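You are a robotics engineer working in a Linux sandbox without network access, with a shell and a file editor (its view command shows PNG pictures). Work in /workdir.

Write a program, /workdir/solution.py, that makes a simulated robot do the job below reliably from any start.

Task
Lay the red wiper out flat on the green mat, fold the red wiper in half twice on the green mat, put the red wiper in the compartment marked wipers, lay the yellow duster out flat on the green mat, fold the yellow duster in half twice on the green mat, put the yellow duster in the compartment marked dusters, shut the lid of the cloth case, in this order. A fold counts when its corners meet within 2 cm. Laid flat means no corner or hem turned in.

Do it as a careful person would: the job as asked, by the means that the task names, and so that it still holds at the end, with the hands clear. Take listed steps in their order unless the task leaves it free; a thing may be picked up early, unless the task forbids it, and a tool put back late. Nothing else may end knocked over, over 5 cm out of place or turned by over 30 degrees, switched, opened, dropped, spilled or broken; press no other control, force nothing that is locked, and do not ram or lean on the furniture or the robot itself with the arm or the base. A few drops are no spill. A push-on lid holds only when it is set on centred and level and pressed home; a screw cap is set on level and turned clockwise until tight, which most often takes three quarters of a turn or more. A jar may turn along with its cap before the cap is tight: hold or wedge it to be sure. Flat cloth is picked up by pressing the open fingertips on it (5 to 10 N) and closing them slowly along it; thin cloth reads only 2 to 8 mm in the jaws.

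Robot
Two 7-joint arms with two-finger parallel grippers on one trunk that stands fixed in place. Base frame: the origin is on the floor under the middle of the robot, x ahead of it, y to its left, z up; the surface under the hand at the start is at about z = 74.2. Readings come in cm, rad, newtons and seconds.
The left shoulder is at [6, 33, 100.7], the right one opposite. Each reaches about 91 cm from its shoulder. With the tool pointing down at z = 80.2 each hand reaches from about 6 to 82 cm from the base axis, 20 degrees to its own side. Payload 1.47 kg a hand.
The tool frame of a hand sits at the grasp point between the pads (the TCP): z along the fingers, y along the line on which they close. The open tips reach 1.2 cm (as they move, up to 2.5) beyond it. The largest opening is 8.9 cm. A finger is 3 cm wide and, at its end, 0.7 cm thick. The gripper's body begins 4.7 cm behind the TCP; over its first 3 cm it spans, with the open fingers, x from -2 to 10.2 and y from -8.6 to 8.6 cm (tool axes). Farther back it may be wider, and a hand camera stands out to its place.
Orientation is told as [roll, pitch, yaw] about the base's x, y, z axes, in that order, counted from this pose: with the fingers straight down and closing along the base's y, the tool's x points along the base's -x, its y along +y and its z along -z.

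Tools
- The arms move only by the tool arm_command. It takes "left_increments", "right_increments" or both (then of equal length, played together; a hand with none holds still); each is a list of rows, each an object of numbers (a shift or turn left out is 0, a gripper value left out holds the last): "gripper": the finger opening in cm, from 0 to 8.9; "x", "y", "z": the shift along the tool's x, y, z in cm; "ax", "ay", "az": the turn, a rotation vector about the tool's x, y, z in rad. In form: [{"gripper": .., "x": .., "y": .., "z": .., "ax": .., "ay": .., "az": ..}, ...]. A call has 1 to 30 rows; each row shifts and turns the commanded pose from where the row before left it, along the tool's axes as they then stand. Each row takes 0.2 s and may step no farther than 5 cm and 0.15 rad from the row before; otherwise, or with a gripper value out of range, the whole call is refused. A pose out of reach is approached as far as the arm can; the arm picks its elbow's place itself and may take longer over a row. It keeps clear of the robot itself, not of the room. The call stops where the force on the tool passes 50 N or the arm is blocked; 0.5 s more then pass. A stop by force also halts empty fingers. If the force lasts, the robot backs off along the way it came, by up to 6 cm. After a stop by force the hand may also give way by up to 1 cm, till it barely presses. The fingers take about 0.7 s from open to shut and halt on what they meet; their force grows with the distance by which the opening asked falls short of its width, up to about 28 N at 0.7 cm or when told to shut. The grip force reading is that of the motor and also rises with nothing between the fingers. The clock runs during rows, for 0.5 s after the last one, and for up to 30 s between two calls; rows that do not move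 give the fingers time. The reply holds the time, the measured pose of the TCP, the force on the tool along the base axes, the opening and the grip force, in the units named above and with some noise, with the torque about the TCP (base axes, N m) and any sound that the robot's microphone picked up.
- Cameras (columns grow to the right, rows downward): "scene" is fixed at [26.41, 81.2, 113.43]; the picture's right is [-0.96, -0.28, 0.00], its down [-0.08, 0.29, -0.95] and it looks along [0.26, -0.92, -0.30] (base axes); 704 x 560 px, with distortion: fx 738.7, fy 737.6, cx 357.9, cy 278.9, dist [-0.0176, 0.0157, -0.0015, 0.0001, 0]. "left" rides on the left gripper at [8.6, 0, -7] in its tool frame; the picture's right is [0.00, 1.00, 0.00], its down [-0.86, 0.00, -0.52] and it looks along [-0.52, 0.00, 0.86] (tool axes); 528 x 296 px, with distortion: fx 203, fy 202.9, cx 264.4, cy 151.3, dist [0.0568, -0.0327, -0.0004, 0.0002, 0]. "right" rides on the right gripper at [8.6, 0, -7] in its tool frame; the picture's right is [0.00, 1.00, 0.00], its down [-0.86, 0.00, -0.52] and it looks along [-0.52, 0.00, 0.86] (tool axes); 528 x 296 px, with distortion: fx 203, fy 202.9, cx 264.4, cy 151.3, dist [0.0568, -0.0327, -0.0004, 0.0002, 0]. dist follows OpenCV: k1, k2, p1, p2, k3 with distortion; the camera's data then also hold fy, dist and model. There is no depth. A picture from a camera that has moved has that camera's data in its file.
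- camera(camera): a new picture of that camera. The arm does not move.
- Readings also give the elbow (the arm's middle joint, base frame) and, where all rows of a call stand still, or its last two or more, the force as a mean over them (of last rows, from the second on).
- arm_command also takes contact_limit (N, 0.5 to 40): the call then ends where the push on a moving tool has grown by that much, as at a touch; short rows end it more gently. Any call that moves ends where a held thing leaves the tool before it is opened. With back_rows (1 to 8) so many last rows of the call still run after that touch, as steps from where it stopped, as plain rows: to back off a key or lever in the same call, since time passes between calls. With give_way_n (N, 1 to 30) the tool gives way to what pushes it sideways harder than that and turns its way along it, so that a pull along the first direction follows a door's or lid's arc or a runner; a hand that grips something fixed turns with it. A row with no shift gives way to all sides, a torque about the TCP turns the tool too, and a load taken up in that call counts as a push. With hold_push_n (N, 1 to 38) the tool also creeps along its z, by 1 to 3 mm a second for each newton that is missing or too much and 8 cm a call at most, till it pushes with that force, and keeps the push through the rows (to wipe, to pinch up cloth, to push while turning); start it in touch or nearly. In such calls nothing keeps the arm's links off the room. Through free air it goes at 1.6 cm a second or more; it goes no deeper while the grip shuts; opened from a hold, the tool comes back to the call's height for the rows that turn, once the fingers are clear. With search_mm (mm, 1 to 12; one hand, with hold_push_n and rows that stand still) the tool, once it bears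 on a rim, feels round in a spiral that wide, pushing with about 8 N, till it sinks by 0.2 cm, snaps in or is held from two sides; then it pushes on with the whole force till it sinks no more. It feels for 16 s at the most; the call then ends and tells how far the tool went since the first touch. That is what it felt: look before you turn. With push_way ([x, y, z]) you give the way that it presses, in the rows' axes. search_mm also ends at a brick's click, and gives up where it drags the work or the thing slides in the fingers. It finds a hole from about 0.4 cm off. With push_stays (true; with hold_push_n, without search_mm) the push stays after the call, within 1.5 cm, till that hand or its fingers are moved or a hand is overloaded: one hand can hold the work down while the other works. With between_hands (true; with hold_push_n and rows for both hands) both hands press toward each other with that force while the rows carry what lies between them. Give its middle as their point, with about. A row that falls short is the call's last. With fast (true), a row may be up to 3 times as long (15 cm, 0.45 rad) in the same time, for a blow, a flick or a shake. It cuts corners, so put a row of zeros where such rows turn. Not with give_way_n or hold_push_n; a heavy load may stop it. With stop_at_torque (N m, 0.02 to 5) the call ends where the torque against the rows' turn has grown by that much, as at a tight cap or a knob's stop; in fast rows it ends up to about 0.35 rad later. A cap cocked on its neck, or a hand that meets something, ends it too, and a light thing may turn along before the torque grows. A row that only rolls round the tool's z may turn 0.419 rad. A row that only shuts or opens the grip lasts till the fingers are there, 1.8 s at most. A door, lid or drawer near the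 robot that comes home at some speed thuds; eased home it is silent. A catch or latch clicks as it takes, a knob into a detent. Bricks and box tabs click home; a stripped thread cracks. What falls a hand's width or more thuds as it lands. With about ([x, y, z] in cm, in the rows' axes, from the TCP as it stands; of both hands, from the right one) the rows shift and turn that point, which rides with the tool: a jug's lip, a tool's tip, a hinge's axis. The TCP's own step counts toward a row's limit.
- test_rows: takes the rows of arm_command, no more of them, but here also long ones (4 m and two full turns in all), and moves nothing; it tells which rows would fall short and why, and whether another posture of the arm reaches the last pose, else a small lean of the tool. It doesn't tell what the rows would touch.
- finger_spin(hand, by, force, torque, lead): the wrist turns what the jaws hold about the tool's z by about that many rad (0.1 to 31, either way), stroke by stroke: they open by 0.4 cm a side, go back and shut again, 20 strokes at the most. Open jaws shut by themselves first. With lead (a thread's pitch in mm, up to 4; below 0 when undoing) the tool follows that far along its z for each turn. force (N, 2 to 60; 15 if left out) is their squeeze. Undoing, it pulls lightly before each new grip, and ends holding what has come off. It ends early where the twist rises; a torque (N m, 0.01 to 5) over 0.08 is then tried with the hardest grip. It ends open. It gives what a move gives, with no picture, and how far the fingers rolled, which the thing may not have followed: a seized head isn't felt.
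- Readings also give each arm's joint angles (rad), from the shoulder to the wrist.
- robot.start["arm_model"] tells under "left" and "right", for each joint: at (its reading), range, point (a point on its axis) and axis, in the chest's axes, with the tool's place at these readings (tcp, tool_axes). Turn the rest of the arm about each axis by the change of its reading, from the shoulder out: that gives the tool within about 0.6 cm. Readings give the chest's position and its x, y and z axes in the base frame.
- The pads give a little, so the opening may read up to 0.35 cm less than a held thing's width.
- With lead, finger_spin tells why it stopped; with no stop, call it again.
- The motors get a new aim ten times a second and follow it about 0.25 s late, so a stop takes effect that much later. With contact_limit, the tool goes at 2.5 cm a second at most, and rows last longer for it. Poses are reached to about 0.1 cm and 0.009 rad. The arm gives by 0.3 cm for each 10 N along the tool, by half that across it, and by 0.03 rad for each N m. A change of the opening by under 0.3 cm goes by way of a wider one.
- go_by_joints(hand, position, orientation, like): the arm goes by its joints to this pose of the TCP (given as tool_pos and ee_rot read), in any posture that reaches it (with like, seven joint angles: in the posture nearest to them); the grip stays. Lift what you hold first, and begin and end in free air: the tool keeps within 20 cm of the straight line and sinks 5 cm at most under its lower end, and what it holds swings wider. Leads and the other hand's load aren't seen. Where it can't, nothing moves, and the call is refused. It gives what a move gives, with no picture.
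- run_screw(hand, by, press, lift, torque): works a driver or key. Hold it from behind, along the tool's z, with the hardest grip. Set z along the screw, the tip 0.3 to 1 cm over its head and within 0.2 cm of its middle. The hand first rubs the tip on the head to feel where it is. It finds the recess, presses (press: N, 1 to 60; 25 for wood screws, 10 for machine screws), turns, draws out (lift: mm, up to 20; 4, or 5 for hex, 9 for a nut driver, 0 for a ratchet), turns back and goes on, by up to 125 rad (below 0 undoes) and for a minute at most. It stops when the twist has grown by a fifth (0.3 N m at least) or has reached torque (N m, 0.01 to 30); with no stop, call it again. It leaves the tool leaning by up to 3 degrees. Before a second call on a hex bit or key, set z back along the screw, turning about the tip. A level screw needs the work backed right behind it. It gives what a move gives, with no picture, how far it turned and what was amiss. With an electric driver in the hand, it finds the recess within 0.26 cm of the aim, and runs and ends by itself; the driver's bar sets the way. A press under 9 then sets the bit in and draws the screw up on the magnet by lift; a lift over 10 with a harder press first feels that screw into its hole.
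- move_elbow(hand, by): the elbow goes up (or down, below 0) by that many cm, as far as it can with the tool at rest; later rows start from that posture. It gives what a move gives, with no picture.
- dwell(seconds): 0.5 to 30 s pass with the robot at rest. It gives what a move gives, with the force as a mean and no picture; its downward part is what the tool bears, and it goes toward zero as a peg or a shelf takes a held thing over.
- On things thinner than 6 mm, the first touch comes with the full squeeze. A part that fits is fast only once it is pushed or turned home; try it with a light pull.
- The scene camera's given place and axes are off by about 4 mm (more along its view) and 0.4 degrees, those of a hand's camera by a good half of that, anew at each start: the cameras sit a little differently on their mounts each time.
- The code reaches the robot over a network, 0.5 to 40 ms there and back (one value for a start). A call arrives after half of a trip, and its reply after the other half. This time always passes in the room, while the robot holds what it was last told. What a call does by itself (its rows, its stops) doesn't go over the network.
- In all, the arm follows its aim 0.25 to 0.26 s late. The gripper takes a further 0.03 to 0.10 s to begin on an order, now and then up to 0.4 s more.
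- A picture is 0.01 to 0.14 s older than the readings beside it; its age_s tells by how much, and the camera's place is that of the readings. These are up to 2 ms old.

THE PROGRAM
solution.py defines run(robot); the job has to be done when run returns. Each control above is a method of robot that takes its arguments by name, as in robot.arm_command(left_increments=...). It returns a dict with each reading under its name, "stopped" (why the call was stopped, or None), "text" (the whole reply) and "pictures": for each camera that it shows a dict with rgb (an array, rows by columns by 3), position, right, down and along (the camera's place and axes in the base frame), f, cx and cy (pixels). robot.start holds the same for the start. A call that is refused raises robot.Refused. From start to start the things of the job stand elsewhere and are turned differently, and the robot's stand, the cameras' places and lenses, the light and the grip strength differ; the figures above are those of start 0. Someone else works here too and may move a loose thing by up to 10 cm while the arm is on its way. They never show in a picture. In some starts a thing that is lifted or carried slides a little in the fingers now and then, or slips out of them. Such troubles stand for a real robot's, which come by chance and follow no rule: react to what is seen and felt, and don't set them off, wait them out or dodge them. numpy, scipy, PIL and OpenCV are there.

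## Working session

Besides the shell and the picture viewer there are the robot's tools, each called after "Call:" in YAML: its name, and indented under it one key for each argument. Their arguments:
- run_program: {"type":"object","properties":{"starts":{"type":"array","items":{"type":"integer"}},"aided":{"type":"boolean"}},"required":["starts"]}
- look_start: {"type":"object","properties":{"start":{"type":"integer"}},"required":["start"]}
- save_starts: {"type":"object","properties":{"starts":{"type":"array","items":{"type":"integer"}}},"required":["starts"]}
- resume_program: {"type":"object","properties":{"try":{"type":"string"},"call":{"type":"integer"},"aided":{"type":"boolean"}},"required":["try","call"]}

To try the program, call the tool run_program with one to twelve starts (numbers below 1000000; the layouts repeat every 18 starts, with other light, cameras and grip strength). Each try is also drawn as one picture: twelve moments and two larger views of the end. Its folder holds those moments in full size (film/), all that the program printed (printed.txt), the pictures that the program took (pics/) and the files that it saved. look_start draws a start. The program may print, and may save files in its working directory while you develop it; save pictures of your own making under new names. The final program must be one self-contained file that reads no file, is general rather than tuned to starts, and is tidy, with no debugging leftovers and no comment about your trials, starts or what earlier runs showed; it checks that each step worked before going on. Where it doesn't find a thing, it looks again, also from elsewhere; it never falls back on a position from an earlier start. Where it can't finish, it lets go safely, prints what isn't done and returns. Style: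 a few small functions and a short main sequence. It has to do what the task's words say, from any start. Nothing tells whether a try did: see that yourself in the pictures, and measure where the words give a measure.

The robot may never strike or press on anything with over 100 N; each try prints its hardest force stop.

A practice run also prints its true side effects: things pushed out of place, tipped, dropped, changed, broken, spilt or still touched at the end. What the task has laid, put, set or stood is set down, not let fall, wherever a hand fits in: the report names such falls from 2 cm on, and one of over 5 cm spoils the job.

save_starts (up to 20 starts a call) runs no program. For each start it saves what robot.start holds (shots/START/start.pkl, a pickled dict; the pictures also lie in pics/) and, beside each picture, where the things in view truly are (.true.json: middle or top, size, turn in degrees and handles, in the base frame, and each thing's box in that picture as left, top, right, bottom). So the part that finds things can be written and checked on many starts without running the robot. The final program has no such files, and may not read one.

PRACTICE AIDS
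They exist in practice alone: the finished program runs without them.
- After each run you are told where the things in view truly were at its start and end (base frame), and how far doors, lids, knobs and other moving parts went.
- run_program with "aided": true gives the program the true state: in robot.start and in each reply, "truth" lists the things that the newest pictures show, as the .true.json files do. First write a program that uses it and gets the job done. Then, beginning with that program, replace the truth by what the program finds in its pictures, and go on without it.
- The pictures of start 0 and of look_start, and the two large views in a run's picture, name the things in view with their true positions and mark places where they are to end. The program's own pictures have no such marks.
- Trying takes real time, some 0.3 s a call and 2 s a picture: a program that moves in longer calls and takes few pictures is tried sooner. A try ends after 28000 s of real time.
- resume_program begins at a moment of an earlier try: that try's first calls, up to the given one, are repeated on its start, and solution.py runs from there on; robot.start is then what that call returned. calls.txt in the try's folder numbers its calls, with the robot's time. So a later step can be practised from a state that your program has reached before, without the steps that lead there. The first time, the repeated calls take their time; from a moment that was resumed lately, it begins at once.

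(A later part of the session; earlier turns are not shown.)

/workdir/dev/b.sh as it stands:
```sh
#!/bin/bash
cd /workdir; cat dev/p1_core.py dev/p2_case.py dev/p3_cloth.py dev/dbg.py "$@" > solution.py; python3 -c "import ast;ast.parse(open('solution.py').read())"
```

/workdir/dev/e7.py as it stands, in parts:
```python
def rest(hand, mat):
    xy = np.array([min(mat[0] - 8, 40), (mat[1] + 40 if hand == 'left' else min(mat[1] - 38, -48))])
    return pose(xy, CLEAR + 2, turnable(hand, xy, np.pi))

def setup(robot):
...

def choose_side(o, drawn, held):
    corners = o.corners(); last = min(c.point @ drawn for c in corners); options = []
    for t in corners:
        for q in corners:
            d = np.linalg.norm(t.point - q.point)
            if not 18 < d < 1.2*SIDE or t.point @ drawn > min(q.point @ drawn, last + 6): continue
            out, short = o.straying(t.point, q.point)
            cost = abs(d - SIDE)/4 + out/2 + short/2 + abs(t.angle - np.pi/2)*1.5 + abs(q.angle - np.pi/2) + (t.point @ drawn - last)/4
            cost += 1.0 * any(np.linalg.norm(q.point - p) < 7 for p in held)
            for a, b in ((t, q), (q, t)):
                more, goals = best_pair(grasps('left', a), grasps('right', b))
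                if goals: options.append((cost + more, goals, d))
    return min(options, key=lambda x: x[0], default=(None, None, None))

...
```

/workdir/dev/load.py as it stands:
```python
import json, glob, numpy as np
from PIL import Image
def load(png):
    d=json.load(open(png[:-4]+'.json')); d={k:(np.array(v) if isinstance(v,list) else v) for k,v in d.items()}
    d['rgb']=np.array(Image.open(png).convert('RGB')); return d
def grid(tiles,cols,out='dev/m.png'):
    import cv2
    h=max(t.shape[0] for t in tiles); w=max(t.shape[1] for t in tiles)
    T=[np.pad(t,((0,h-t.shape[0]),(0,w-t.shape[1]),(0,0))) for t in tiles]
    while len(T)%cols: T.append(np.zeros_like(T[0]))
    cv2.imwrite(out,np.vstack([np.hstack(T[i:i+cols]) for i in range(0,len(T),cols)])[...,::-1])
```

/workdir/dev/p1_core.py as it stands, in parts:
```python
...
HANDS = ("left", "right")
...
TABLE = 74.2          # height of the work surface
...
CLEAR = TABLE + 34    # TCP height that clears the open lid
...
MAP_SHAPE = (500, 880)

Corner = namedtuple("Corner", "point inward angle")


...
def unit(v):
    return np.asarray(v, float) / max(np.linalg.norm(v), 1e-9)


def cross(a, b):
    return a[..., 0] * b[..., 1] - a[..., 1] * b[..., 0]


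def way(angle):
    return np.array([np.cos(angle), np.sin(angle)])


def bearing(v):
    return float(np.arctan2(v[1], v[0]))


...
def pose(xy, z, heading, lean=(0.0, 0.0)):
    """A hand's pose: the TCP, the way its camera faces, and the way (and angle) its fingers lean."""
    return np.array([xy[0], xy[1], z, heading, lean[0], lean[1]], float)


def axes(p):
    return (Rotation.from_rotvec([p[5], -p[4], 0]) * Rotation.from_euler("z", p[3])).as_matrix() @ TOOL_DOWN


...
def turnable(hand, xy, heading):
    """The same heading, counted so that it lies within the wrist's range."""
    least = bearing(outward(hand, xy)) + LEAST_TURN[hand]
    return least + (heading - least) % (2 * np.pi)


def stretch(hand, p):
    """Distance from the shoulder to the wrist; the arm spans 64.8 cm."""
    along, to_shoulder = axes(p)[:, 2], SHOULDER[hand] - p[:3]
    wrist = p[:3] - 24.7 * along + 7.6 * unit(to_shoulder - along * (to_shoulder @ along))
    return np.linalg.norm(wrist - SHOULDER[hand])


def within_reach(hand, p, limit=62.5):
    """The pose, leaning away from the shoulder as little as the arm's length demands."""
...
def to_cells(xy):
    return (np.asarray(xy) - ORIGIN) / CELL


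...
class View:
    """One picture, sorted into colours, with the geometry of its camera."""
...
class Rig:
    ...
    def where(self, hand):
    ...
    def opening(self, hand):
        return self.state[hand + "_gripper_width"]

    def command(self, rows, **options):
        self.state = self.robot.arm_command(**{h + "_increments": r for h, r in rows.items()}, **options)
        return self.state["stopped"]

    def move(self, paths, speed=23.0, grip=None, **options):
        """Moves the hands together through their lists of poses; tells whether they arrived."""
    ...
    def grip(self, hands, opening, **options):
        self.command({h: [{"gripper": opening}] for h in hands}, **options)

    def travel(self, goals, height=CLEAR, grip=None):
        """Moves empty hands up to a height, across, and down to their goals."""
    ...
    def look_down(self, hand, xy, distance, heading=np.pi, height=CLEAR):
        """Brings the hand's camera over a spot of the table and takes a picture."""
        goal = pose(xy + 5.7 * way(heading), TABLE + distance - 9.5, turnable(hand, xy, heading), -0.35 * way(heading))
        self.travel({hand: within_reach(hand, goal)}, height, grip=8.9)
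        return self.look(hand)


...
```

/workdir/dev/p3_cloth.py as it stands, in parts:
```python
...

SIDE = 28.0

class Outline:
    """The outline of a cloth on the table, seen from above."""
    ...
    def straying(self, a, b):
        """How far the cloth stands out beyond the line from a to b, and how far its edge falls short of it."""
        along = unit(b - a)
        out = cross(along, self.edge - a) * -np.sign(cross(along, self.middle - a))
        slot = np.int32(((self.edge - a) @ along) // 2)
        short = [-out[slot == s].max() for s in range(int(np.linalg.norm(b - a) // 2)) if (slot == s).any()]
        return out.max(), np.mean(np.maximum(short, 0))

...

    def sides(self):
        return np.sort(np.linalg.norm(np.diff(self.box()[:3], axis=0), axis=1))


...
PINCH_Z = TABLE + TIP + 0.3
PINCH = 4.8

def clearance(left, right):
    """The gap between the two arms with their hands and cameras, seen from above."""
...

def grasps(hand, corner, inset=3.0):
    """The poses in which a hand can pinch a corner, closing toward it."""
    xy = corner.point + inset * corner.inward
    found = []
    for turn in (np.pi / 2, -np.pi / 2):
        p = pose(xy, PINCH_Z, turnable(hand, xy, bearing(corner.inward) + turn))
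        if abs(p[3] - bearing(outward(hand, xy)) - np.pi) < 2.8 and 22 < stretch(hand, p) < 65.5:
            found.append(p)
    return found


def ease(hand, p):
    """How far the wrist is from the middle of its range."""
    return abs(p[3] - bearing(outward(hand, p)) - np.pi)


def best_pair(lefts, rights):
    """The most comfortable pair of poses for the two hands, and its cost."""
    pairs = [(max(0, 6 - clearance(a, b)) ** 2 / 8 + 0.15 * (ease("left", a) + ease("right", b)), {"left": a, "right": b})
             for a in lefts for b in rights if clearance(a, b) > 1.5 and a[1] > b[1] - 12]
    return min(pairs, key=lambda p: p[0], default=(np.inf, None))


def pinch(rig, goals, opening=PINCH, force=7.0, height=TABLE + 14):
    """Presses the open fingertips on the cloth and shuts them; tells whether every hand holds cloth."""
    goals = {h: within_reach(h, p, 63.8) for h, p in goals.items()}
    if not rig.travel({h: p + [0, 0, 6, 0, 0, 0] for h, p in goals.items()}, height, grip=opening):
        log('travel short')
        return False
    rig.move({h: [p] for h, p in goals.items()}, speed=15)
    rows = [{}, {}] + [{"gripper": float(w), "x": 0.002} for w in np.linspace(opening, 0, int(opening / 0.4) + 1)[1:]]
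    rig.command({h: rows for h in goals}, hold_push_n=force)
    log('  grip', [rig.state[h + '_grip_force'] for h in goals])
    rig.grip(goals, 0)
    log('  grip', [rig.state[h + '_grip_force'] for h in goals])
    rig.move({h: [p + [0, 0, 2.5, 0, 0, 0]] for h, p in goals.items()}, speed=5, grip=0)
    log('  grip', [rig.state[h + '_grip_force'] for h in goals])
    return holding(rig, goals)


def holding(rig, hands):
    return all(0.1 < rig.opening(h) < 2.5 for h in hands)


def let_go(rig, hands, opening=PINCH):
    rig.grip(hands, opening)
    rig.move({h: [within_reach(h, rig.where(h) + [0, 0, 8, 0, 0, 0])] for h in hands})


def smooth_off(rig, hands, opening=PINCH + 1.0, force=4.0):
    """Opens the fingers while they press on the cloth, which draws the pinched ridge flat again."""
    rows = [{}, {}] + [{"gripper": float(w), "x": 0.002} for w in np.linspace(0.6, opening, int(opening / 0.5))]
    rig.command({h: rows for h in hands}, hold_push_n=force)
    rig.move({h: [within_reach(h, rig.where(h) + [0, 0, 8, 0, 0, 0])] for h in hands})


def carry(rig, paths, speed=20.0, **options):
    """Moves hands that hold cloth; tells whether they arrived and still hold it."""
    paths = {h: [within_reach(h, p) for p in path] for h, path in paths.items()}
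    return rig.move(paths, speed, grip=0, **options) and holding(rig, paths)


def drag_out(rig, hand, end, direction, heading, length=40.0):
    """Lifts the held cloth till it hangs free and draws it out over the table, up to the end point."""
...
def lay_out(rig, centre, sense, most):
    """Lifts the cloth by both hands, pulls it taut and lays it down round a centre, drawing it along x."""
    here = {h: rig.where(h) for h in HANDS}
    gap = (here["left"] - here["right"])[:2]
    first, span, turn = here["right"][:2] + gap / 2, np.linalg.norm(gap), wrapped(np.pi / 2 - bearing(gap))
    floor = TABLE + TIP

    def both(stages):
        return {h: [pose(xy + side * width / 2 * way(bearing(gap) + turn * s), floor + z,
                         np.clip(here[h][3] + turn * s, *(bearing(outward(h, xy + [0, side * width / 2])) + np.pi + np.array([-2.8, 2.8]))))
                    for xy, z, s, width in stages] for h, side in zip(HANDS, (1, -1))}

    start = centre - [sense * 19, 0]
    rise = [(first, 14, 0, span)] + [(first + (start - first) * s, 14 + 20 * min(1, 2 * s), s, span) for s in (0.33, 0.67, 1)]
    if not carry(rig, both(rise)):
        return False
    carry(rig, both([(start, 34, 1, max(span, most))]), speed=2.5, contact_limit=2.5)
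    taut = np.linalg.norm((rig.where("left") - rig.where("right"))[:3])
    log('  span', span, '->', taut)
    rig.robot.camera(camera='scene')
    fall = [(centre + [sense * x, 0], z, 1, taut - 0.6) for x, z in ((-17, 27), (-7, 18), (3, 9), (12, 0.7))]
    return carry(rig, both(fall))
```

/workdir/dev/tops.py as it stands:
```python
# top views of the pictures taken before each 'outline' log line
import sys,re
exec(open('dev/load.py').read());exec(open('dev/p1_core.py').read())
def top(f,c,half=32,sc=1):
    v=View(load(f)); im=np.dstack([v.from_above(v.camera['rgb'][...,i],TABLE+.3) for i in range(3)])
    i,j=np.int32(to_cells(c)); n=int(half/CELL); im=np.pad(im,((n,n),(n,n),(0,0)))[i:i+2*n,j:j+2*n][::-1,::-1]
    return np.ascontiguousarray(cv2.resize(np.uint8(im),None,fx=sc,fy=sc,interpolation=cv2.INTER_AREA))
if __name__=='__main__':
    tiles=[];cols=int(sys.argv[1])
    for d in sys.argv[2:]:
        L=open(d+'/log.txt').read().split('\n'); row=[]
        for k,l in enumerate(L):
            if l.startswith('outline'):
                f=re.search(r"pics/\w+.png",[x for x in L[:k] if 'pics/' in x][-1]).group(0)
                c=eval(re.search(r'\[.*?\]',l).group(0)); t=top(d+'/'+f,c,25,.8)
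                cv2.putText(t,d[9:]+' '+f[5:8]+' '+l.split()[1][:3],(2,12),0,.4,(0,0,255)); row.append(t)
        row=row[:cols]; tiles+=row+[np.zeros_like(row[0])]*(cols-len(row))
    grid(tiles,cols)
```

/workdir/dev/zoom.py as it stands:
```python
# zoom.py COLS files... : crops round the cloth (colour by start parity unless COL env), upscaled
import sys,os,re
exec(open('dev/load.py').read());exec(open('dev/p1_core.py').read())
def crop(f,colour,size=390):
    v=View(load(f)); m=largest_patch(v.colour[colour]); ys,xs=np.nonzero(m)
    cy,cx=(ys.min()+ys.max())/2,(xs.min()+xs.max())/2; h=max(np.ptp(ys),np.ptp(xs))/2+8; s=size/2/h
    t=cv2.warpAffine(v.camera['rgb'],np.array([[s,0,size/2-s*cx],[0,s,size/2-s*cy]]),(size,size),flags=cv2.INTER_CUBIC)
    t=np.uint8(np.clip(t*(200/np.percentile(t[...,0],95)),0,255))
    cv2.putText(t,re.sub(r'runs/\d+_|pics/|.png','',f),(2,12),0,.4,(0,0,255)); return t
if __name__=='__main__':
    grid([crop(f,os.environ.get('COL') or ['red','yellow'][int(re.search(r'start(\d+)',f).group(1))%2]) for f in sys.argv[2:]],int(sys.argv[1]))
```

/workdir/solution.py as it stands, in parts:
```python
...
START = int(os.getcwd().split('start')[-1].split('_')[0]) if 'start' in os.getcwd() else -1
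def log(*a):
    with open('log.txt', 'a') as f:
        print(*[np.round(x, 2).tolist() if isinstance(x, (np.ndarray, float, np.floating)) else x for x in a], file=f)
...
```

View /workdir/dev/m.png

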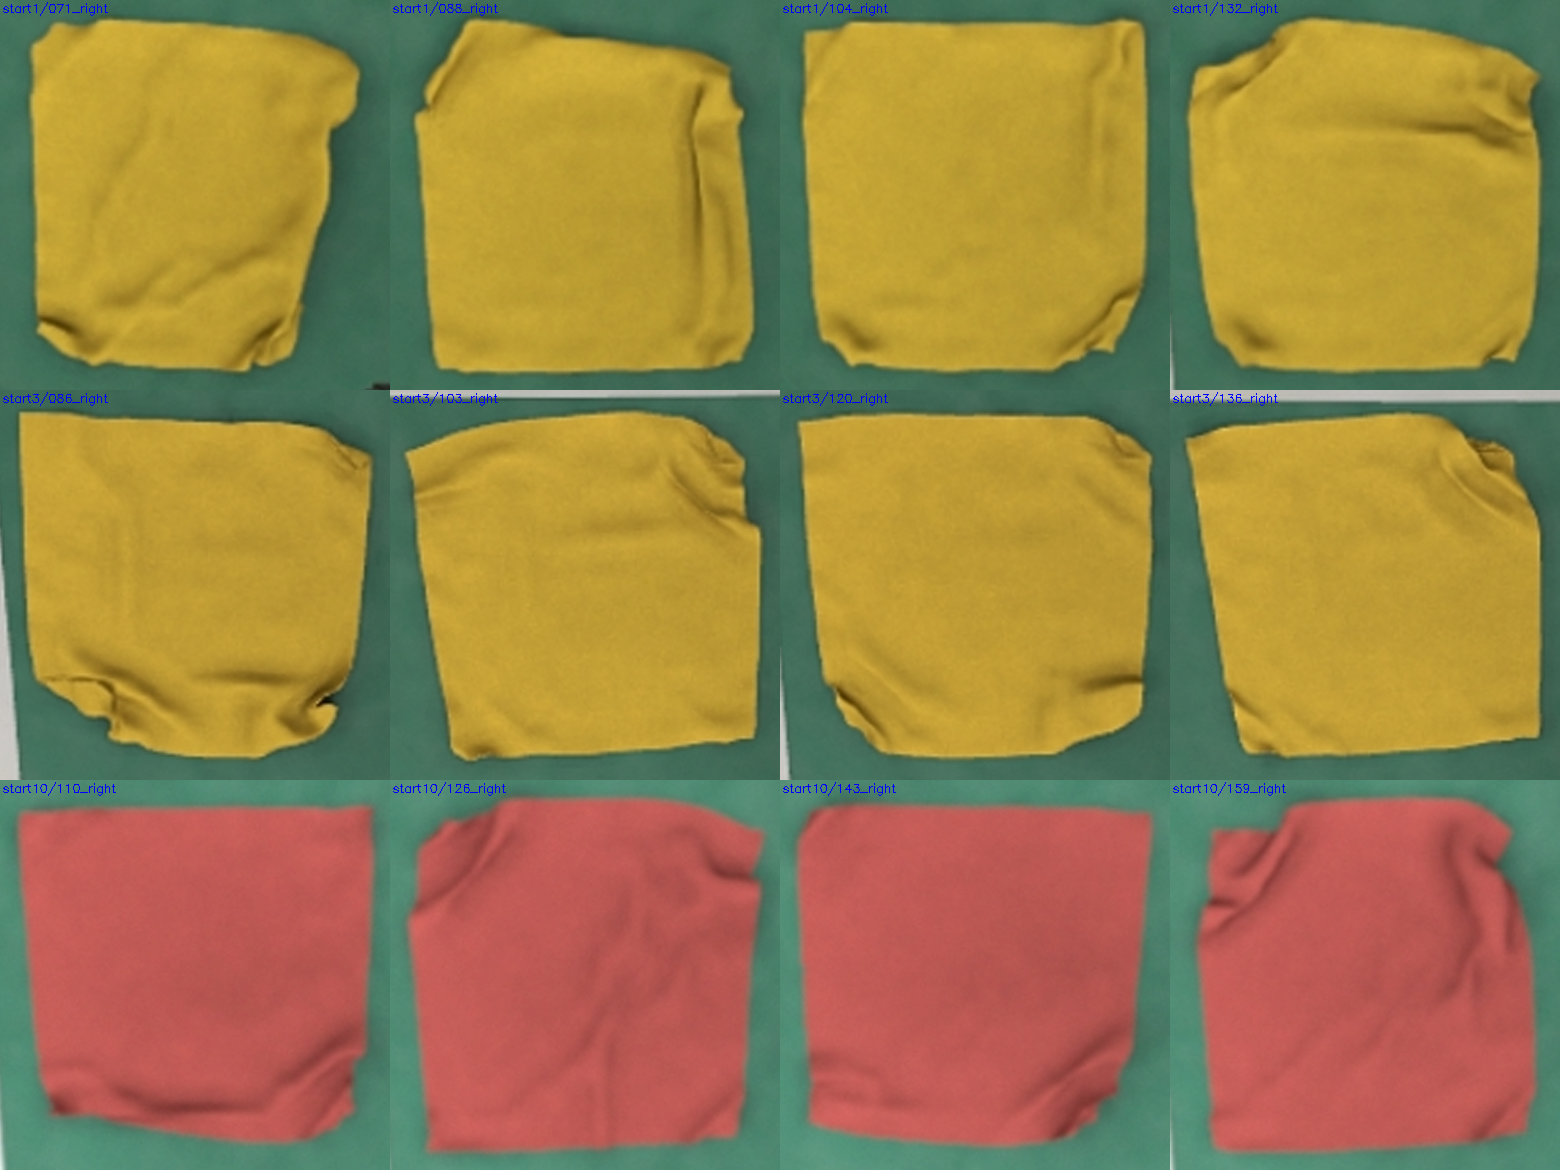

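```bash
cd /workdir
python3 - <<'E'
s=open('/workdir/dev/p3_cloth.py').read()
s=s.replace("SIDE = 28.0","SIDE = 29.5")
s=s.replace('''    def sides(self):''','''    def frame(self):
        """Where the corners would be if the middle parts of the four sides ran on straight."""
        box, lines = self.box(), []
        for a, b in zip(box, np.roll(box, -1, 0)):
            share, off = (self.edge - a) @ (b - a) / ((b - a) @ (b - a)), np.abs(cross(unit(b - a), self.edge - a))
            near = self.edge[(abs(share - 0.5) < 0.3) & (off < 4)]
            fit = cv2.fitLine(np.float32(near if len(near) > 5 else [a, b]), cv2.DIST_HUBER, 0, 0.01, 0.01).ravel()
            lines.append((fit[2:], fit[:2]))
        return np.array([p + u * cross(q - p, v) / cross(u, v) for (p, u), (q, v) in zip(lines, np.roll(lines, 1, 0))], float)

    def covers(self, points):
        return self.cover[tuple(np.moveaxis(np.int32(np.clip(to_cells(points) + 0.5, 0, np.array(MAP_SHAPE) - 1)), -1, 0))]

    def seat(self, tip, inward, opening):
        """The spot nearest to a tip where both open fingertips, closing inward, stand on the cloth."""
        turn = np.array([inward, [-inward[1], inward[0]]])
        spots = tip + np.stack(np.meshgrid(np.arange(0, 8, 0.2), np.arange(-5, 5, 0.2)), -1).reshape(-1, 2) @ turn
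        sole = np.array([[opening / 2 + out, side] for out in (0.3, 0.9) for side in np.linspace(-1.5, 1.5, 7)])
        shares = [self.covers(spots[:, None] + sign * sole @ turn).mean(1) for sign in (1, -1)]
        return spots[np.argmin(np.linalg.norm(spots - tip, axis=1) + 50 * np.maximum(0.8 - np.minimum(*shares), 0))]

    def sides(self):''')
a=s.index('def grasps('); b=s.index('def ease(')
s=s[:a]+'''def grasps(hand, xy, inward):
    """The poses in which a hand can pinch at a spot with its jaws along a direction."""
    found = []
    for turn in (np.pi / 2, -np.pi / 2):
        p = pose(xy, PINCH_Z, turnable(hand, xy, bearing(inward) + turn))
        if ease(hand, p) < 2.8 and 22 < stretch(hand, p) < 65.5:
            found.append(Grasp(p, np.sign(turn)))
    return found


'''+s[b:]
a=s.index('def best_pair('); b=s.index('def carry(')
s=s[:a]+'''def best_pair(lefts, rights):
    """The most comfortable pair of grasps for the two hands, and its cost."""
    pairs = [(max(0, 6 - gap) ** 2 / 8 + 0.15 * (ease("left", a.pose) + ease("right", b.pose)), {"left": a, "right": b})
             for a in lefts for b in rights for gap in [clearance(a.pose, b.pose)] if gap > 1.5 and a.pose[1] > b.pose[1] - 12]
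    return min(pairs, key=lambda p: p[0], default=(np.inf, None))


def tips(opening):
    """How far the fingertips reach beyond the TCP."""
    return 5.5 * np.cos(np.arcsin(opening / 11 - 0.149)) - 3.0


def stroke(rig, grasps, first, last, force, pinned=1.0):
    """Moves the outer fingertips along the cloth, pressing, while the inner ones stay where they are."""
    widths = np.linspace(first, last, int(abs(last - first) / 0.4) + 1)
    rows = {h: [{}, {}] + [{"gripper": float(b), "y": float(pinned * g.side * (b - a) / 2), "z": float(tips(a) - tips(b))}
                           for a, b in zip(widths, widths[1:])] for h, g in grasps.items()}
    rig.command(rows, hold_push_n=force)


def rise(rig, hands, by, **options):
    return rig.move({h: [within_reach(h, rig.where(h) + [0, 0, by, 0, 0, 0], 63.8)] for h in hands}, **options)


def pinch(rig, grasps, opening=PINCH, force=7.0, height=TABLE + 14):
    """Presses the open fingertips on the cloth and shuts them; tells whether every hand holds cloth."""
    goals = {h: within_reach(h, g.pose, 63.8) for h, g in grasps.items()}
    if not rig.travel({h: p + [0, 0, 6, 0, 0, 0] for h, p in goals.items()}, height, grip=opening):
        log('travel short')
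        return False
    rig.move({h: [p] for h, p in goals.items()}, speed=15)
    stroke(rig, grasps, opening, 0, force)
    rise(rig, grasps, 2.5, speed=5, grip=0)
    log('  grip', [(rig.opening(h), rig.state[h + '_grip_force']) for h in goals])
    return holding(rig, goals)


def holding(rig, hands):
    return all(0.1 < rig.opening(h) < 2.5 for h in hands)


def let_go(rig, hands, opening=PINCH):
    rig.grip(hands, opening)
    rise(rig, hands, 8)


def smooth_off(rig, grasps, opening=PINCH + 2.0, force=4.0):
    """Opens the fingers while they press on the cloth, which draws the pinched ridge flat again."""
    stroke(rig, grasps, 0.2, opening, force)
    rise(rig, grasps, 8)


'''+s[b:]
s=s.replace("PINCH = 4.8","PINCH = 4.0").replace("    rig.robot.camera(camera='scene')\n","")
open('/workdir/dev/p3_cloth.py','w').write(s)
s=open('/workdir/dev/p1_core.py').read()
s=s.replace('Corner = namedtuple("Corner", "point inward angle")','Corner = namedtuple("Corner", "point inward angle")\nGrasp = namedtuple("Grasp", "pose side")   # side: the sign of the tool\'s y that points out of the cloth')
open('/workdir/dev/p1_core.py','w').write(s)
s=open('/workdir/dev/e7.py').read()
open('/workdir/dev/setup.py','w').write(s[:s.index('def choose_side')])
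E
cat > dev/e8.py <<'E'
KIND = 'abc'[START // 2 % 3]
FORCE = [3.0, 6.0][START // 6 % 2]
def closing(o, t, q):
    u = unit(q - t); n = np.array([-u[1], u[0]]); n = n if n @ (o.middle - t) > 0 else -n
    return {'a': u, 'b': n, 'c': unit(u + n)}[KIND]

def pair_for(o, t, q):
    spots = [(o.seat(a, n, PINCH), n) for a, b in ((t, q), (q, t)) for n in [closing(o, a, b)]]
    return min((best_pair(grasps('left', *a), grasps('right', *b)) for a, b in (spots, spots[::-1])), key=lambda x: x[0])

def choose_side(o, drawn, held):
    corners = o.corners(); last = min(c.point @ drawn for c in corners); options = []
    for t in corners:
        for q in corners:
            d = np.linalg.norm(t.point - q.point)
            if not 18 < d < 1.2*SIDE or t.point @ drawn > min(q.point @ drawn, last + 6): continue
            out, short = o.straying(t.point, q.point)
            cost = abs(d - SIDE)/4 + out/2 + short/2 + abs(t.angle - np.pi/2)*1.5 + abs(q.angle - np.pi/2) + (t.point @ drawn - last)/4
            cost += 1.0 * any(np.linalg.norm(q.point - p) < 8 for p in held)
            more, goals = pair_for(o, t.point, q.point)
            if goals: options.append((cost + more, goals, d))
    return min(options, key=lambda x: x[0], default=(None, None, None))

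def run(robot):
    robot, rig, mat = setup(robot)
    colour = ['red', 'yellow'][START % 2]
    def see(hand, xy, d=50):
        v = rig.look_down(hand, np.array(xy), d, height=TABLE+14); o = Outline(v, colour, mat[1]-33); log('outline', o.area, o.whole, o.middle, o.sides()); return o
    def away(hand):
        if np.linalg.norm(rig.where(hand)[:3] - rest(hand, mat)[:3]) > 3: rig.travel({hand: rest(hand, mat)}, CLEAR)
    def sense_of(o):
        l, r = rig.where('left')[:2], rig.where('right')[:2]
        return -1 if cross(l - r, o.middle - r) < 0 else 1
    c = np.array([np.clip(52, mat[0]-4, mat[0]+3), np.clip(0, mat[1]-3, mat[1]+2)])
    end = np.array([min(mat[0] + 17, 65), min(mat[1] + 15, 14)]); direction = way(0.7)
    eye, other = HANDS if c[1] > 0 else HANDS[::-1]
    def open_up(o, origin):
        for attempt in range(4):
            tips_ = sorted(o.corners(), key=lambda k: -np.linalg.norm(k.point - origin) + 6*abs(k.angle - np.pi/2))
            first = next(min(g, key=lambda g: ease('left', g.pose)) for g in (grasps('left', o.seat(t.point, t.inward, 4.8), t.inward) for t in tips_) if g)
            if not (pinch(rig, {'left': first}, 4.8) and drag_out(rig, 'left', end, direction, bearing(direction) + np.pi/2)):
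                log('drag failed'); let_go(rig, ['left']); o = see('left', (o.middle + c)/2, 54); origin = o.middle; continue
            o = see('right', end - 20*direction + [4, -4], 46); origin = end
            length = np.linalg.norm(o.edge - end, axis=1).max(); log('kite', length)
            options = []
            for q in o.corners(widest=2.8):
                d = np.linalg.norm(q.point - end)
                if d > 19:
                    more, goals = best_pair([Grasp(rig.where('left'), first.side)], grasps('right', o.seat(q.point, q.inward, 4.8), q.inward))
                    if goals: options.append((more - abs(cross(direction, q.point - end))/3 + abs(d - 25)/4 + 2*abs(q.angle - np.pi/2), goals, q))
            if options:
                _, goals, q = min(options, key=lambda x: x[0]); log('kink', q.point, q.angle)
                if pinch(rig, {'right': goals['right']}, 4.8): return goals
                let_go(rig, ['right'])
            let_go(rig, ['left']); away('right'); o = see('left', c)
    o = see('left', mat + [0 if colour == 'red' else 8, 38])
    goals = open_up(o, o.middle); sense = 1; flats = 0
    for k in range(7):
        if not goals: return
        ok = lay_out(rig, c, sense, SIDE + 3); log('laid', ok)
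        held = [rig.where(h)[:2] for h in HANDS]
        if ok: smooth_off(rig, goals, force=FORCE)
        else: let_go(rig, HANDS)
        for retry in range(3):
            away(other); o = see(eye, c + [1, 0], 42)
            if o.area > 740:
                f = o.frame(); f = f[np.argsort(f[:, 0] * sense)]; flats += 1
                log('frame', KIND, FORCE, 'trail/held', np.array([np.linalg.norm(o.edge - p, axis=1).min() for p in f]).round(1))
                if flats >= 4 or k == 6: return
                cost, goals = pair_for(o, f[0], f[1])
            else:
                if k == 6: return
                cost, goals, d = choose_side(o, np.array([sense, 0.]), held); log('side', cost, d)
            if not goals: 
                away('right'); goals = open_up(o, o.middle); sense = 1; break
            if pinch(rig, goals): sense = sense_of(o); break
            log('pinch failed'); smooth_off(rig, goals, force=FORCE); goals = None
E
dev/b.sh dev/setup.py dev/e8.py; python3 - <<'E'
import os; os.chdir('/workdir')
exec(open('solution.py').read()); exec(open('dev/load.py').read())
o=Outline(View(load('runs/008_start0/pics/086_right.png')),'red',-47)
f=o.frame(); f=f[np.argsort(f[:,0])]; print(f.round(1), [np.linalg.norm(o.edge - p, axis=1).min().round(1) for p in f])
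for KIND in 'abc':
    c,g=pair_for(o,f[2],f[3]); print(KIND,round(c,1),[(x.pose[:4].round(1).tolist(),x.side,(axes(x.pose)[:2,1]*x.side).round(1)) for x in g.values()])
E
```

```text
[[ 39.2 -26.7]
 [ 41.3   2.8]
 [ 69.  -27. ]
 [ 69.1   1.9]] [np.float64(4.6), np.float64(0.7), np.float64(0.2), np.float64(0.3)]
a 0.1 [([67.7, -1.1, 77.0, 3.1], np.float64(-1.0), array([0., 1.])), ([67.8, -24.2, 77.0, 3.1], np.float64(1.0), array([-0., -1.]))]
b 0.4 [([66.1, 0.7, 77.0, 1.6], np.float64(-1.0), array([ 1., -0.])), ([66.0, -26.0, 77.0, 1.6], np.float64(-1.0), array([ 1., -0.]))]
c 0.4 [([66.3, -1.0, 77.0, 2.4], np.float64(-1.0), array([0.7, 0.7])), ([66.1, -24.5, 77.0, 0.8], np.float64(-1.0), array([ 0.7, -0.7]))]
```

Call:
run_program:
  starts: [0,1,2,3,4,5,6,7,8,9,10,11]
  aided: true

```text
start 0: the program ran to its end; ended at 207 s after 84 calls; force stops 0; side effects: none; picture: runs/009_start0/film.png
truly, at the start (base frame, cm): red wiper middle [48.5, 18.7, 75.9]; green mat top [58.7, -14.0, 74.2], turned -90.0 degrees; compartment marked wipers top [71.9, -22.1, 74.6], turned 113.0 degrees; yellow duster middle [67.9, 23.5, 76.0]; compartment marked dusters top [54.5, -29.7, 74.6], turned 113.0 degrees; cloth case lid middle [57.8, -13.5, 88.9], turned to 110.0 degrees (shut 0.0, open 110.0); cloth case middle [63.2, -25.9, 76.4], turned 113.0 degrees
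truly, at the end (base frame, cm): red wiper middle [53.6, -12.4, 74.6]; green mat top [58.7, -14.0, 74.2], turned -90.0 degrees; compartment marked wipers top [47.3, -60.6, 74.4], turned -90.0 degrees; yellow duster middle [67.9, 23.5, 76.0]; compartment marked dusters top [66.3, -60.7, 74.4], turned -90.0 degrees
truly, parts that move: cloth case lid turns from 0 (shut) to 110 (open) degrees: 110 at the start, 110 to 110 on the way, 110 at the end

start 1: the program ran to its end; ended at 281 s after 117 calls; force stops 0; side effects: none; picture: runs/009_start1/film.png
truly, at the start (base frame, cm): red wiper middle [43.1, 23.7, 76.0]; green mat top [53.8, -9.0, 74.2], turned -90.0 degrees; compartment marked wipers top [41.0, -49.5, 74.5], turned -8.0 degrees; yellow duster middle [67.2, 27.4, 75.8]; compartment marked dusters top [43.6, -30.7, 74.6], turned -8.0 degrees; cloth case lid middle [55.7, -42.0, 88.8], turned to 110.0 degrees (shut 0.0, open 110.0); cloth case middle [42.3, -40.1, 76.4], turned -8.0 degrees
truly, at the end (base frame, cm): red wiper middle [43.1, 23.7, 76.0]; green mat top [53.8, -9.0, 74.2], turned -90.0 degrees; compartment marked wipers top [42.2, -55.3, 74.4], turned -90.0 degrees; yellow duster middle [51.0, -7.1, 74.7]; compartment marked dusters top [61.2, -55.2, 74.4], turned -90.0 degrees
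truly, parts that move: cloth case lid turns from 0 (shut) to 110 (open) degrees: 110 at the start, 110 to 110 on the way, 110 at the end

start 2: the program ran to its end; ended at 213 s after 83 calls; force stops 0; side effects: none; picture: runs/009_start2/film.png
truly, at the start (base frame, cm): red wiper middle [30.3, 44.1, 76.2]; green mat top [43.8, 11.0, 74.2], turned -90.0 degrees; compartment marked wipers top [43.7, -28.5, 74.4], turned -106.0 degrees; yellow duster middle [58.2, 44.0, 76.0]; compartment marked dusters top [61.9, -33.7, 74.4], turned -106.0 degrees; cloth case middle [52.8, -31.1, 76.2], turned -106.0 degrees
truly, at the end (base frame, cm): red wiper middle [49.3, 7.2, 74.4]; green mat top [43.8, 11.0, 74.2], turned -90.0 degrees; compartment marked wipers top [33.2, -36.3, 74.4], turned -90.0 degrees; yellow duster middle [58.2, 44.0, 76.0]; compartment marked dusters top [52.2, -36.2, 74.4], turned -90.0 degrees; cloth case lid middle [42.7, -49.8, 88.7], turned to 110.0 degrees (shut 0.0, open 110.0); cloth case middle [42.7, -36.3, 76.2], turned -90.0 degrees
truly, parts that move: cloth case lid turns from 0 (shut) to 110 (open) degrees: 110 at the start, 110 to 110 on the way, 110 at the end

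start 3: the program ran to its end; ended at 215 s after 83 calls; force stops 0; side effects: none; picture: runs/009_start3/film.png
truly, at the start (base frame, cm): red wiper middle [33.7, 24.1, 76.1]; green mat top [43.8, -14.0, 74.2], turned -90.0 degrees; compartment marked wipers top [40.0, -30.2, 74.6], turned -28.0 degrees; yellow duster middle [56.7, 27.2, 75.5]; compartment marked dusters top [49.0, -13.5, 74.6], turned -28.0 degrees; cloth case lid middle [56.4, -28.3, 88.9], turned to 110.0 degrees (shut 0.0, open 110.0); cloth case middle [44.5, -21.9, 76.4], turned -28.0 degrees
truly, at the end (base frame, cm): red wiper middle [33.7, 24.1, 76.1]; green mat top [43.8, -14.0, 74.2], turned -90.0 degrees; compartment marked wipers top [32.2, -60.5, 74.4], turned -90.0 degrees; yellow duster middle [48.2, -11.7, 74.4]; compartment marked dusters top [51.2, -60.5, 74.4], turned -90.0 degrees
truly, parts that move: cloth case lid turns from 0 (shut) to 110 (open) degrees: 110 at the start, 110 to 110 on the way, 110 at the end

start 4: the program ran to its end; ended at 285 s after 113 calls; force stops 0; side effects: none; picture: runs/009_start4/film.png
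truly, at the start (base frame, cm): red wiper middle [41.8, 29.9, 76.0]; green mat top [53.8, -9.0, 74.2], turned -90.0 degrees; compartment marked wipers top [63.1, -26.8, 74.6], turned -155.0 degrees; yellow duster middle [64.9, 25.8, 76.0]; compartment marked dusters top [71.1, -44.0, 74.5], turned -155.0 degrees; cloth case lid middle [54.9, -41.2, 88.8], turned to 110.0 degrees (shut 0.0, open 110.0); cloth case middle [67.1, -35.4, 76.4], turned -155.0 degrees
truly, at the end (base frame, cm): red wiper middle [53.5, -4.8, 74.5]; green mat top [53.8, -9.0, 74.2], turned -90.0 degrees; compartment marked wipers top [42.2, -55.8, 74.4], turned -89.0 degrees; yellow duster middle [64.9, 25.8, 76.0]; compartment marked dusters top [61.2, -55.6, 74.4], turned -89.0 degrees
truly, parts that move: cloth case lid turns from 0 (shut) to 110 (open) degrees: 110 at the start, 110 to 110 on the way, 110 at the end

start 5: the program ran to its end; ended at 210 s after 85 calls; force stops 0; side effects: wc duster is still touched; picture: runs/009_start5/film.png
truly, at the start (base frame, cm): red wiper middle [47.2, 27.3, 76.3]; green mat top [58.8, -14.0, 74.2], turned -90.0 degrees; compartment marked wipers top [69.3, -29.0, 74.6], turned 20.0 degrees; yellow duster middle [69.1, 23.6, 75.7]; compartment marked dusters top [62.7, -11.2, 74.6], turned 20.0 degrees; cloth case middle [66.0, -20.1, 76.4], turned 20.0 degrees; cloth case lid middle [78.7, -15.4, 88.9], turned to 110.0 degrees (shut 0.0, open 110.0)
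truly, at the end (base frame, cm): red wiper middle [47.2, 27.3, 76.3]; green mat top [58.8, -14.0, 74.2], turned -90.0 degrees; compartment marked wipers top [47.0, -60.7, 74.4], turned -90.0 degrees; yellow duster middle [54.2, -8.8, 75.9]; compartment marked dusters top [66.0, -60.7, 74.4], turned -90.0 degrees; cloth case middle [56.5, -60.7, 76.2], turned -90.0 degrees
truly, parts that move: cloth case lid turns from 0 (shut) to 110 (open) degrees: 110 at the start, 110 to 110 on the way, 110 at the end

start 6: the program ran to its end; ended at 287 s after 116 calls; force stops 0; side effects: none; picture: runs/009_start6/film.png
truly, at the start (base frame, cm): red wiper middle [48.2, 25.9, 75.8]; green mat top [58.8, -14.0, 74.2], turned -90.0 degrees; compartment marked wipers top [73.9, -12.7, 74.6], turned 144.0 degrees; yellow duster middle [69.2, 18.3, 75.8]; cloth case lid middle [57.4, -12.4, 88.9], turned to 110.0 degrees (shut 0.0, open 110.0)
truly, at the end (base frame, cm): red wiper middle [47.4, -11.1, 75.3]; green mat top [58.8, -14.0, 74.2], turned -90.0 degrees; compartment marked wipers top [47.1, -60.8, 74.4], turned -90.0 degrees; yellow duster middle [69.2, 18.3, 75.8]; compartment marked dusters top [66.1, -60.7, 74.4], turned -90.0 degrees
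truly, parts that move: cloth case lid turns from 0 (shut) to 110 (open) degrees: 110 at the start, 110 to 110 on the way, 110 at the end

start 7: the program ran to its end; ended at 286 s after 116 calls; force stops 0; side effects: none; picture: runs/009_start7/film.png
truly, at the start (base frame, cm): red wiper middle [39.5, 33.1, 75.9]; green mat top [48.8, -4.0, 74.2], turned -90.0 degrees; compartment marked wipers top [62.7, -32.1, 74.6], turned 154.0 degrees; yellow duster middle [61.4, 27.5, 76.0]; compartment marked dusters top [54.3, -49.2, 74.5], turned 154.0 degrees; cloth case lid middle [46.3, -34.8, 88.8], turned to 110.0 degrees (shut 0.0, open 110.0); cloth case middle [58.5, -40.7, 76.4], turned 154.0 degrees
truly, at the end (base frame, cm): red wiper middle [39.5, 33.1, 75.9]; green mat top [48.8, -4.0, 74.2], turned -90.0 degrees; compartment marked wipers top [37.4, -50.9, 74.4], turned -90.0 degrees; yellow duster middle [52.5, -2.3, 74.5]; compartment marked dusters top [56.4, -50.7, 74.4], turned -90.0 degrees
truly, parts that move: cloth case lid turns from 0 (shut) to 110 (open) degrees: 110 at the start, 110 to 110 on the way, 110 at the end

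start 8: the program ran to its end; ended at 212 s after 84 calls; force stops 0; side effects: none; picture: runs/009_start8/film.png
truly, at the start (base frame, cm): red wiper middle [35.8, 27.7, 75.9]; green mat top [48.8, -9.0, 74.2], turned -90.0 degrees; compartment marked wipers top [46.6, -35.9, 74.6], turned 5.0 degrees; yellow duster middle [60.5, 26.7, 76.1]; compartment marked dusters top [45.0, -16.9, 74.6], turned 5.0 degrees; cloth case lid middle [59.3, -25.2, 88.9], turned to 110.0 degrees (shut 0.0, open 110.0); cloth case middle [45.8, -26.4, 76.4], turned 5.0 degrees
truly, at the end (base frame, cm): red wiper middle [52.9, -6.6, 74.4]; green mat top [48.8, -9.0, 74.2], turned -90.0 degrees; compartment marked wipers top [37.4, -55.7, 74.4], turned -90.0 degrees; yellow duster middle [60.5, 26.7, 76.1]; compartment marked dusters top [56.4, -55.7, 74.4], turned -90.0 degrees
truly, parts that move: cloth case lid turns from 0 (shut) to 110 (open) degrees: 110 at the start, 110 to 110 on the way, 110 at the end

start 9: the program ran to its end; ended at 210 s after 83 calls; force stops 0; side effects: none; picture: runs/009_start9/film.png
truly, at the start (base frame, cm): red wiper middle [45.4, 18.0, 75.9]; green mat top [58.8, -14.0, 74.2], turned -90.0 degrees; compartment marked wipers top [72.1, -13.6, 74.6], turned -167.0 degrees; yellow duster middle [67.2, 21.4, 75.8]; compartment marked dusters top [76.5, -32.0, 74.6], turned -167.0 degrees; cloth case lid middle [61.1, -25.9, 88.9], turned to 110.0 degrees (shut 0.0, open 110.0); cloth case middle [74.3, -22.8, 76.4], turned -167.0 degrees
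truly, at the end (base frame, cm): red wiper middle [45.4, 18.0, 75.9]; green mat top [58.8, -14.0, 74.2], turned -90.0 degrees; compartment marked wipers top [47.1, -61.4, 74.4], turned -90.0 degrees; yellow duster middle [55.9, -12.3, 74.4]; compartment marked dusters top [66.1, -61.3, 74.4], turned -90.0 degrees
truly, parts that move: cloth case lid turns from 0 (shut) to 110 (open) degrees: 110 at the start, 110 to 110 on the way, 110 at the end

start 10: the program ran to its end; ended at 347 s after 139 calls; force stops 0; side effects: none; picture: runs/009_start10/film.png
truly, at the start (base frame, cm): red wiper middle [41.6, 31.8, 75.6]; green mat top [53.7, -4.0, 74.2], turned -90.0 degrees; compartment marked wipers top [54.9, -18.3, 74.6], turned 29.0 degrees; yellow duster middle [63.4, 32.0, 75.8]; compartment marked dusters top [45.7, -1.7, 74.6], turned 29.0 degrees; cloth case lid middle [62.2, -3.5, 88.9], turned to 110.0 degrees (shut 0.0, open 110.0); cloth case middle [50.3, -10.0, 76.4], turned 29.0 degrees
truly, at the end (base frame, cm): red wiper middle [43.8, -2.5, 75.0]; green mat top [53.7, -4.0, 74.2], turned -90.0 degrees; compartment marked wipers top [42.5, -50.8, 74.4], turned -90.0 degrees; yellow duster middle [63.4, 32.0, 75.8]; cloth case middle [52.0, -50.7, 76.2], turned -90.0 degrees
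truly, parts that move: cloth case lid turns from 0 (shut) to 110 (open) degrees: 110 at the start, 110 to 110 on the way, 110 at the end

start 11: the program ran to its end; ended at 291 s after 114 calls; force stops 0; side effects: none; picture: runs/009_start11/film.png
truly, at the start (base frame, cm): red wiper middle [35.8, 28.7, 76.1]; green mat top [48.8, -4.0, 74.2], turned -90.0 degrees; compartment marked wipers top [67.3, -46.3, 74.4], turned 86.0 degrees; yellow duster middle [61.2, 28.0, 75.9]; compartment marked dusters top [48.3, -45.0, 74.4], turned 86.0 degrees; cloth case lid middle [58.8, -32.2, 88.7], turned to 110.0 degrees (shut 0.0, open 110.0); cloth case middle [57.8, -45.7, 76.2], turned 86.0 degrees
truly, at the end (base frame, cm): red wiper middle [35.8, 28.7, 76.1]; green mat top [48.8, -4.0, 74.2], turned -90.0 degrees; compartment marked wipers top [37.1, -50.7, 74.4], turned -90.0 degrees; yellow duster middle [47.0, -1.6, 75.0]; compartment marked dusters top [56.1, -50.7, 74.4], turned -90.0 degrees
truly, parts that move: cloth case lid turns from 0 (shut) to 110 (open) degrees: 110 at the start, 110 to 110 on the way, 110 at the end
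```

```bash
cd /workdir && cat > dev/sum.sh <<'E'
#!/bin/bash
r=$1; shift
for s in "$@"; do echo "== $s: $(grep -v '^#\|grip\|^case' runs/${r}_start$s/log.txt | sed -e 's/outline \([0-9]*\).*/O\1/' -e 's/side \([0-9.]*\) \([0-9.]*\).*/S\1,\2/' -e 's/kink.*/K/' -e 's/laid True//' -e 's/  span.*//' -e 's/frame . [0-9.]* trail.held//' | tr -d ',' | tr '\n' ' ' | tr -s ' ')"; done
E
chmod +x dev/sum.sh; dev/sum.sh 009 0 1 6 7 2 3 8 9 4 5 10 11; python3 dev/tops.py 8 runs/009_start{0,1,6,7,2,3} && cp dev/m.png dev/m1.png && python3 dev/tops.py 8 runs/009_start{8,9,4,5,10,11}
```

```text
== 0: O211 O346 kite 29.45 K O429 S4.3427.69 O766 [1.8 2.5 0.7 1.3] O754 [0.3 0.2 2.2 1.2] O761 [1.6 0.6 0.8 0.3] O749 [1.2 0.9 1.6 0.2] 
== 1: O261 O373 kite 28.77 K O577 S4.0124.24 O757 [1.1 1.8 0.9 0.9] O759 [0.6 1.0 0.3 1.4] O729 S2.3726.07 O725 S3.1625.61 pinch failed O697 S4.6724.2 O734 S4.3624.47 O699 
== 6: O254 O374 kite 28.96 K O342 S6.6525.36 O576 S5.1226.11 O777 [1.0 2.2 0.1 3.2] O743 [0.3 0.4 0.2 1.2] O749 [0.1 2.5 0.1 1.6] O312 kite 26.44 K O401 S6.4528.66 O339 
== 7: O230 O344 kite 33.55 K O356 S3.0425.62 O802 [1.3 0.3 0.5 0.6] O713 side None None O453 kite 29.13 K O539 S4.8928.88 O565 S3.4227.76 O738 S3.1726.51 O814 [0.9 0.6 0.9 1.2] 
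== 2: O228 O319 kite 24.01 K O296 S3.7124.37 O756 [1.2 0.8 0.3 0.3] O779 [0.5 0.6 0.1 0.0] O786 [0.3 0.4 0.2 0.1] O789 [0.4 0.3 0.1 0.1] 
== 3: O244 O337 kite 27.05 K O561 S0.8129.05 O781 [0.9 0.3 0.3 0.5] O808 [0.4 1.1 0.1 0.3] O780 [0.5 0.4 0.2 0.5] O806 [0.4 1.1 0.1 0.5] 
== 8: O234 O350 kite 29.11 K O435 S4.5924.05 O787 [0.1 0.3 0.7 0.5] O779 [1.5 0.6 0.1 0.1] O788 [0.6 0.4 0.1 2.4] O792 [0.7 0.1 0.1 0.2] 
== 9: O230 O297 kite 25.71 K O596 S2.8825.61 O769 [1.7 0.4 0.0 0.2] O773 [0.5 0.6 0.1 0.6] O782 [0.5 0.5 0.1 0.0] O781 [0.2 0.5 0.3 0.3] 
== 4: O263 O347 kite 24.39 K O482 S3.5924.74 O767 [0.1 1.5 0.8 4.9] laid False O363 side None None O234 kite 25.97 K O428 S2.5126.92 O797 [0.7 0.4 1.4 6.2] pinch failed O763 [4.1 1.9 1.7 6.0] O771 [1.4 0.5 0.3 4.9] 
== 5: O241 O289 kite 27.39 K O345 S5.2822.06 O538 S5.8420.39 O659 S2.0325.28 pinch failed O649 S4.3826.43 pinch failed O658 S3.0124.53 pinch failed 
== 10: O319 O385 kite 28.38 K O536 S3.525.65 pinch failed O501 S6.0728.17 O614 S4.6925.28 O772 [1.7 3.8 0.6 1.5] O804 [0.5 0.1 0.7 6.2] pinch failed O789 [3.6 0.5 0.8 5.8] laid False O393 S6.9433.56 O392 S4.7823.79 pinch failed O396 S5.827.09 pinch failed O392 S6.5728.53 pinch failed 
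== 11: O252 O322 kite 24.35 K O491 S5.4525.52 laid False O207 S4.6225.32 O346 S6.6722.0 O599 S4.1421.98 laid False O297 side None None O322 kite 26.54 K O350 S4.0224.97 O516 
```

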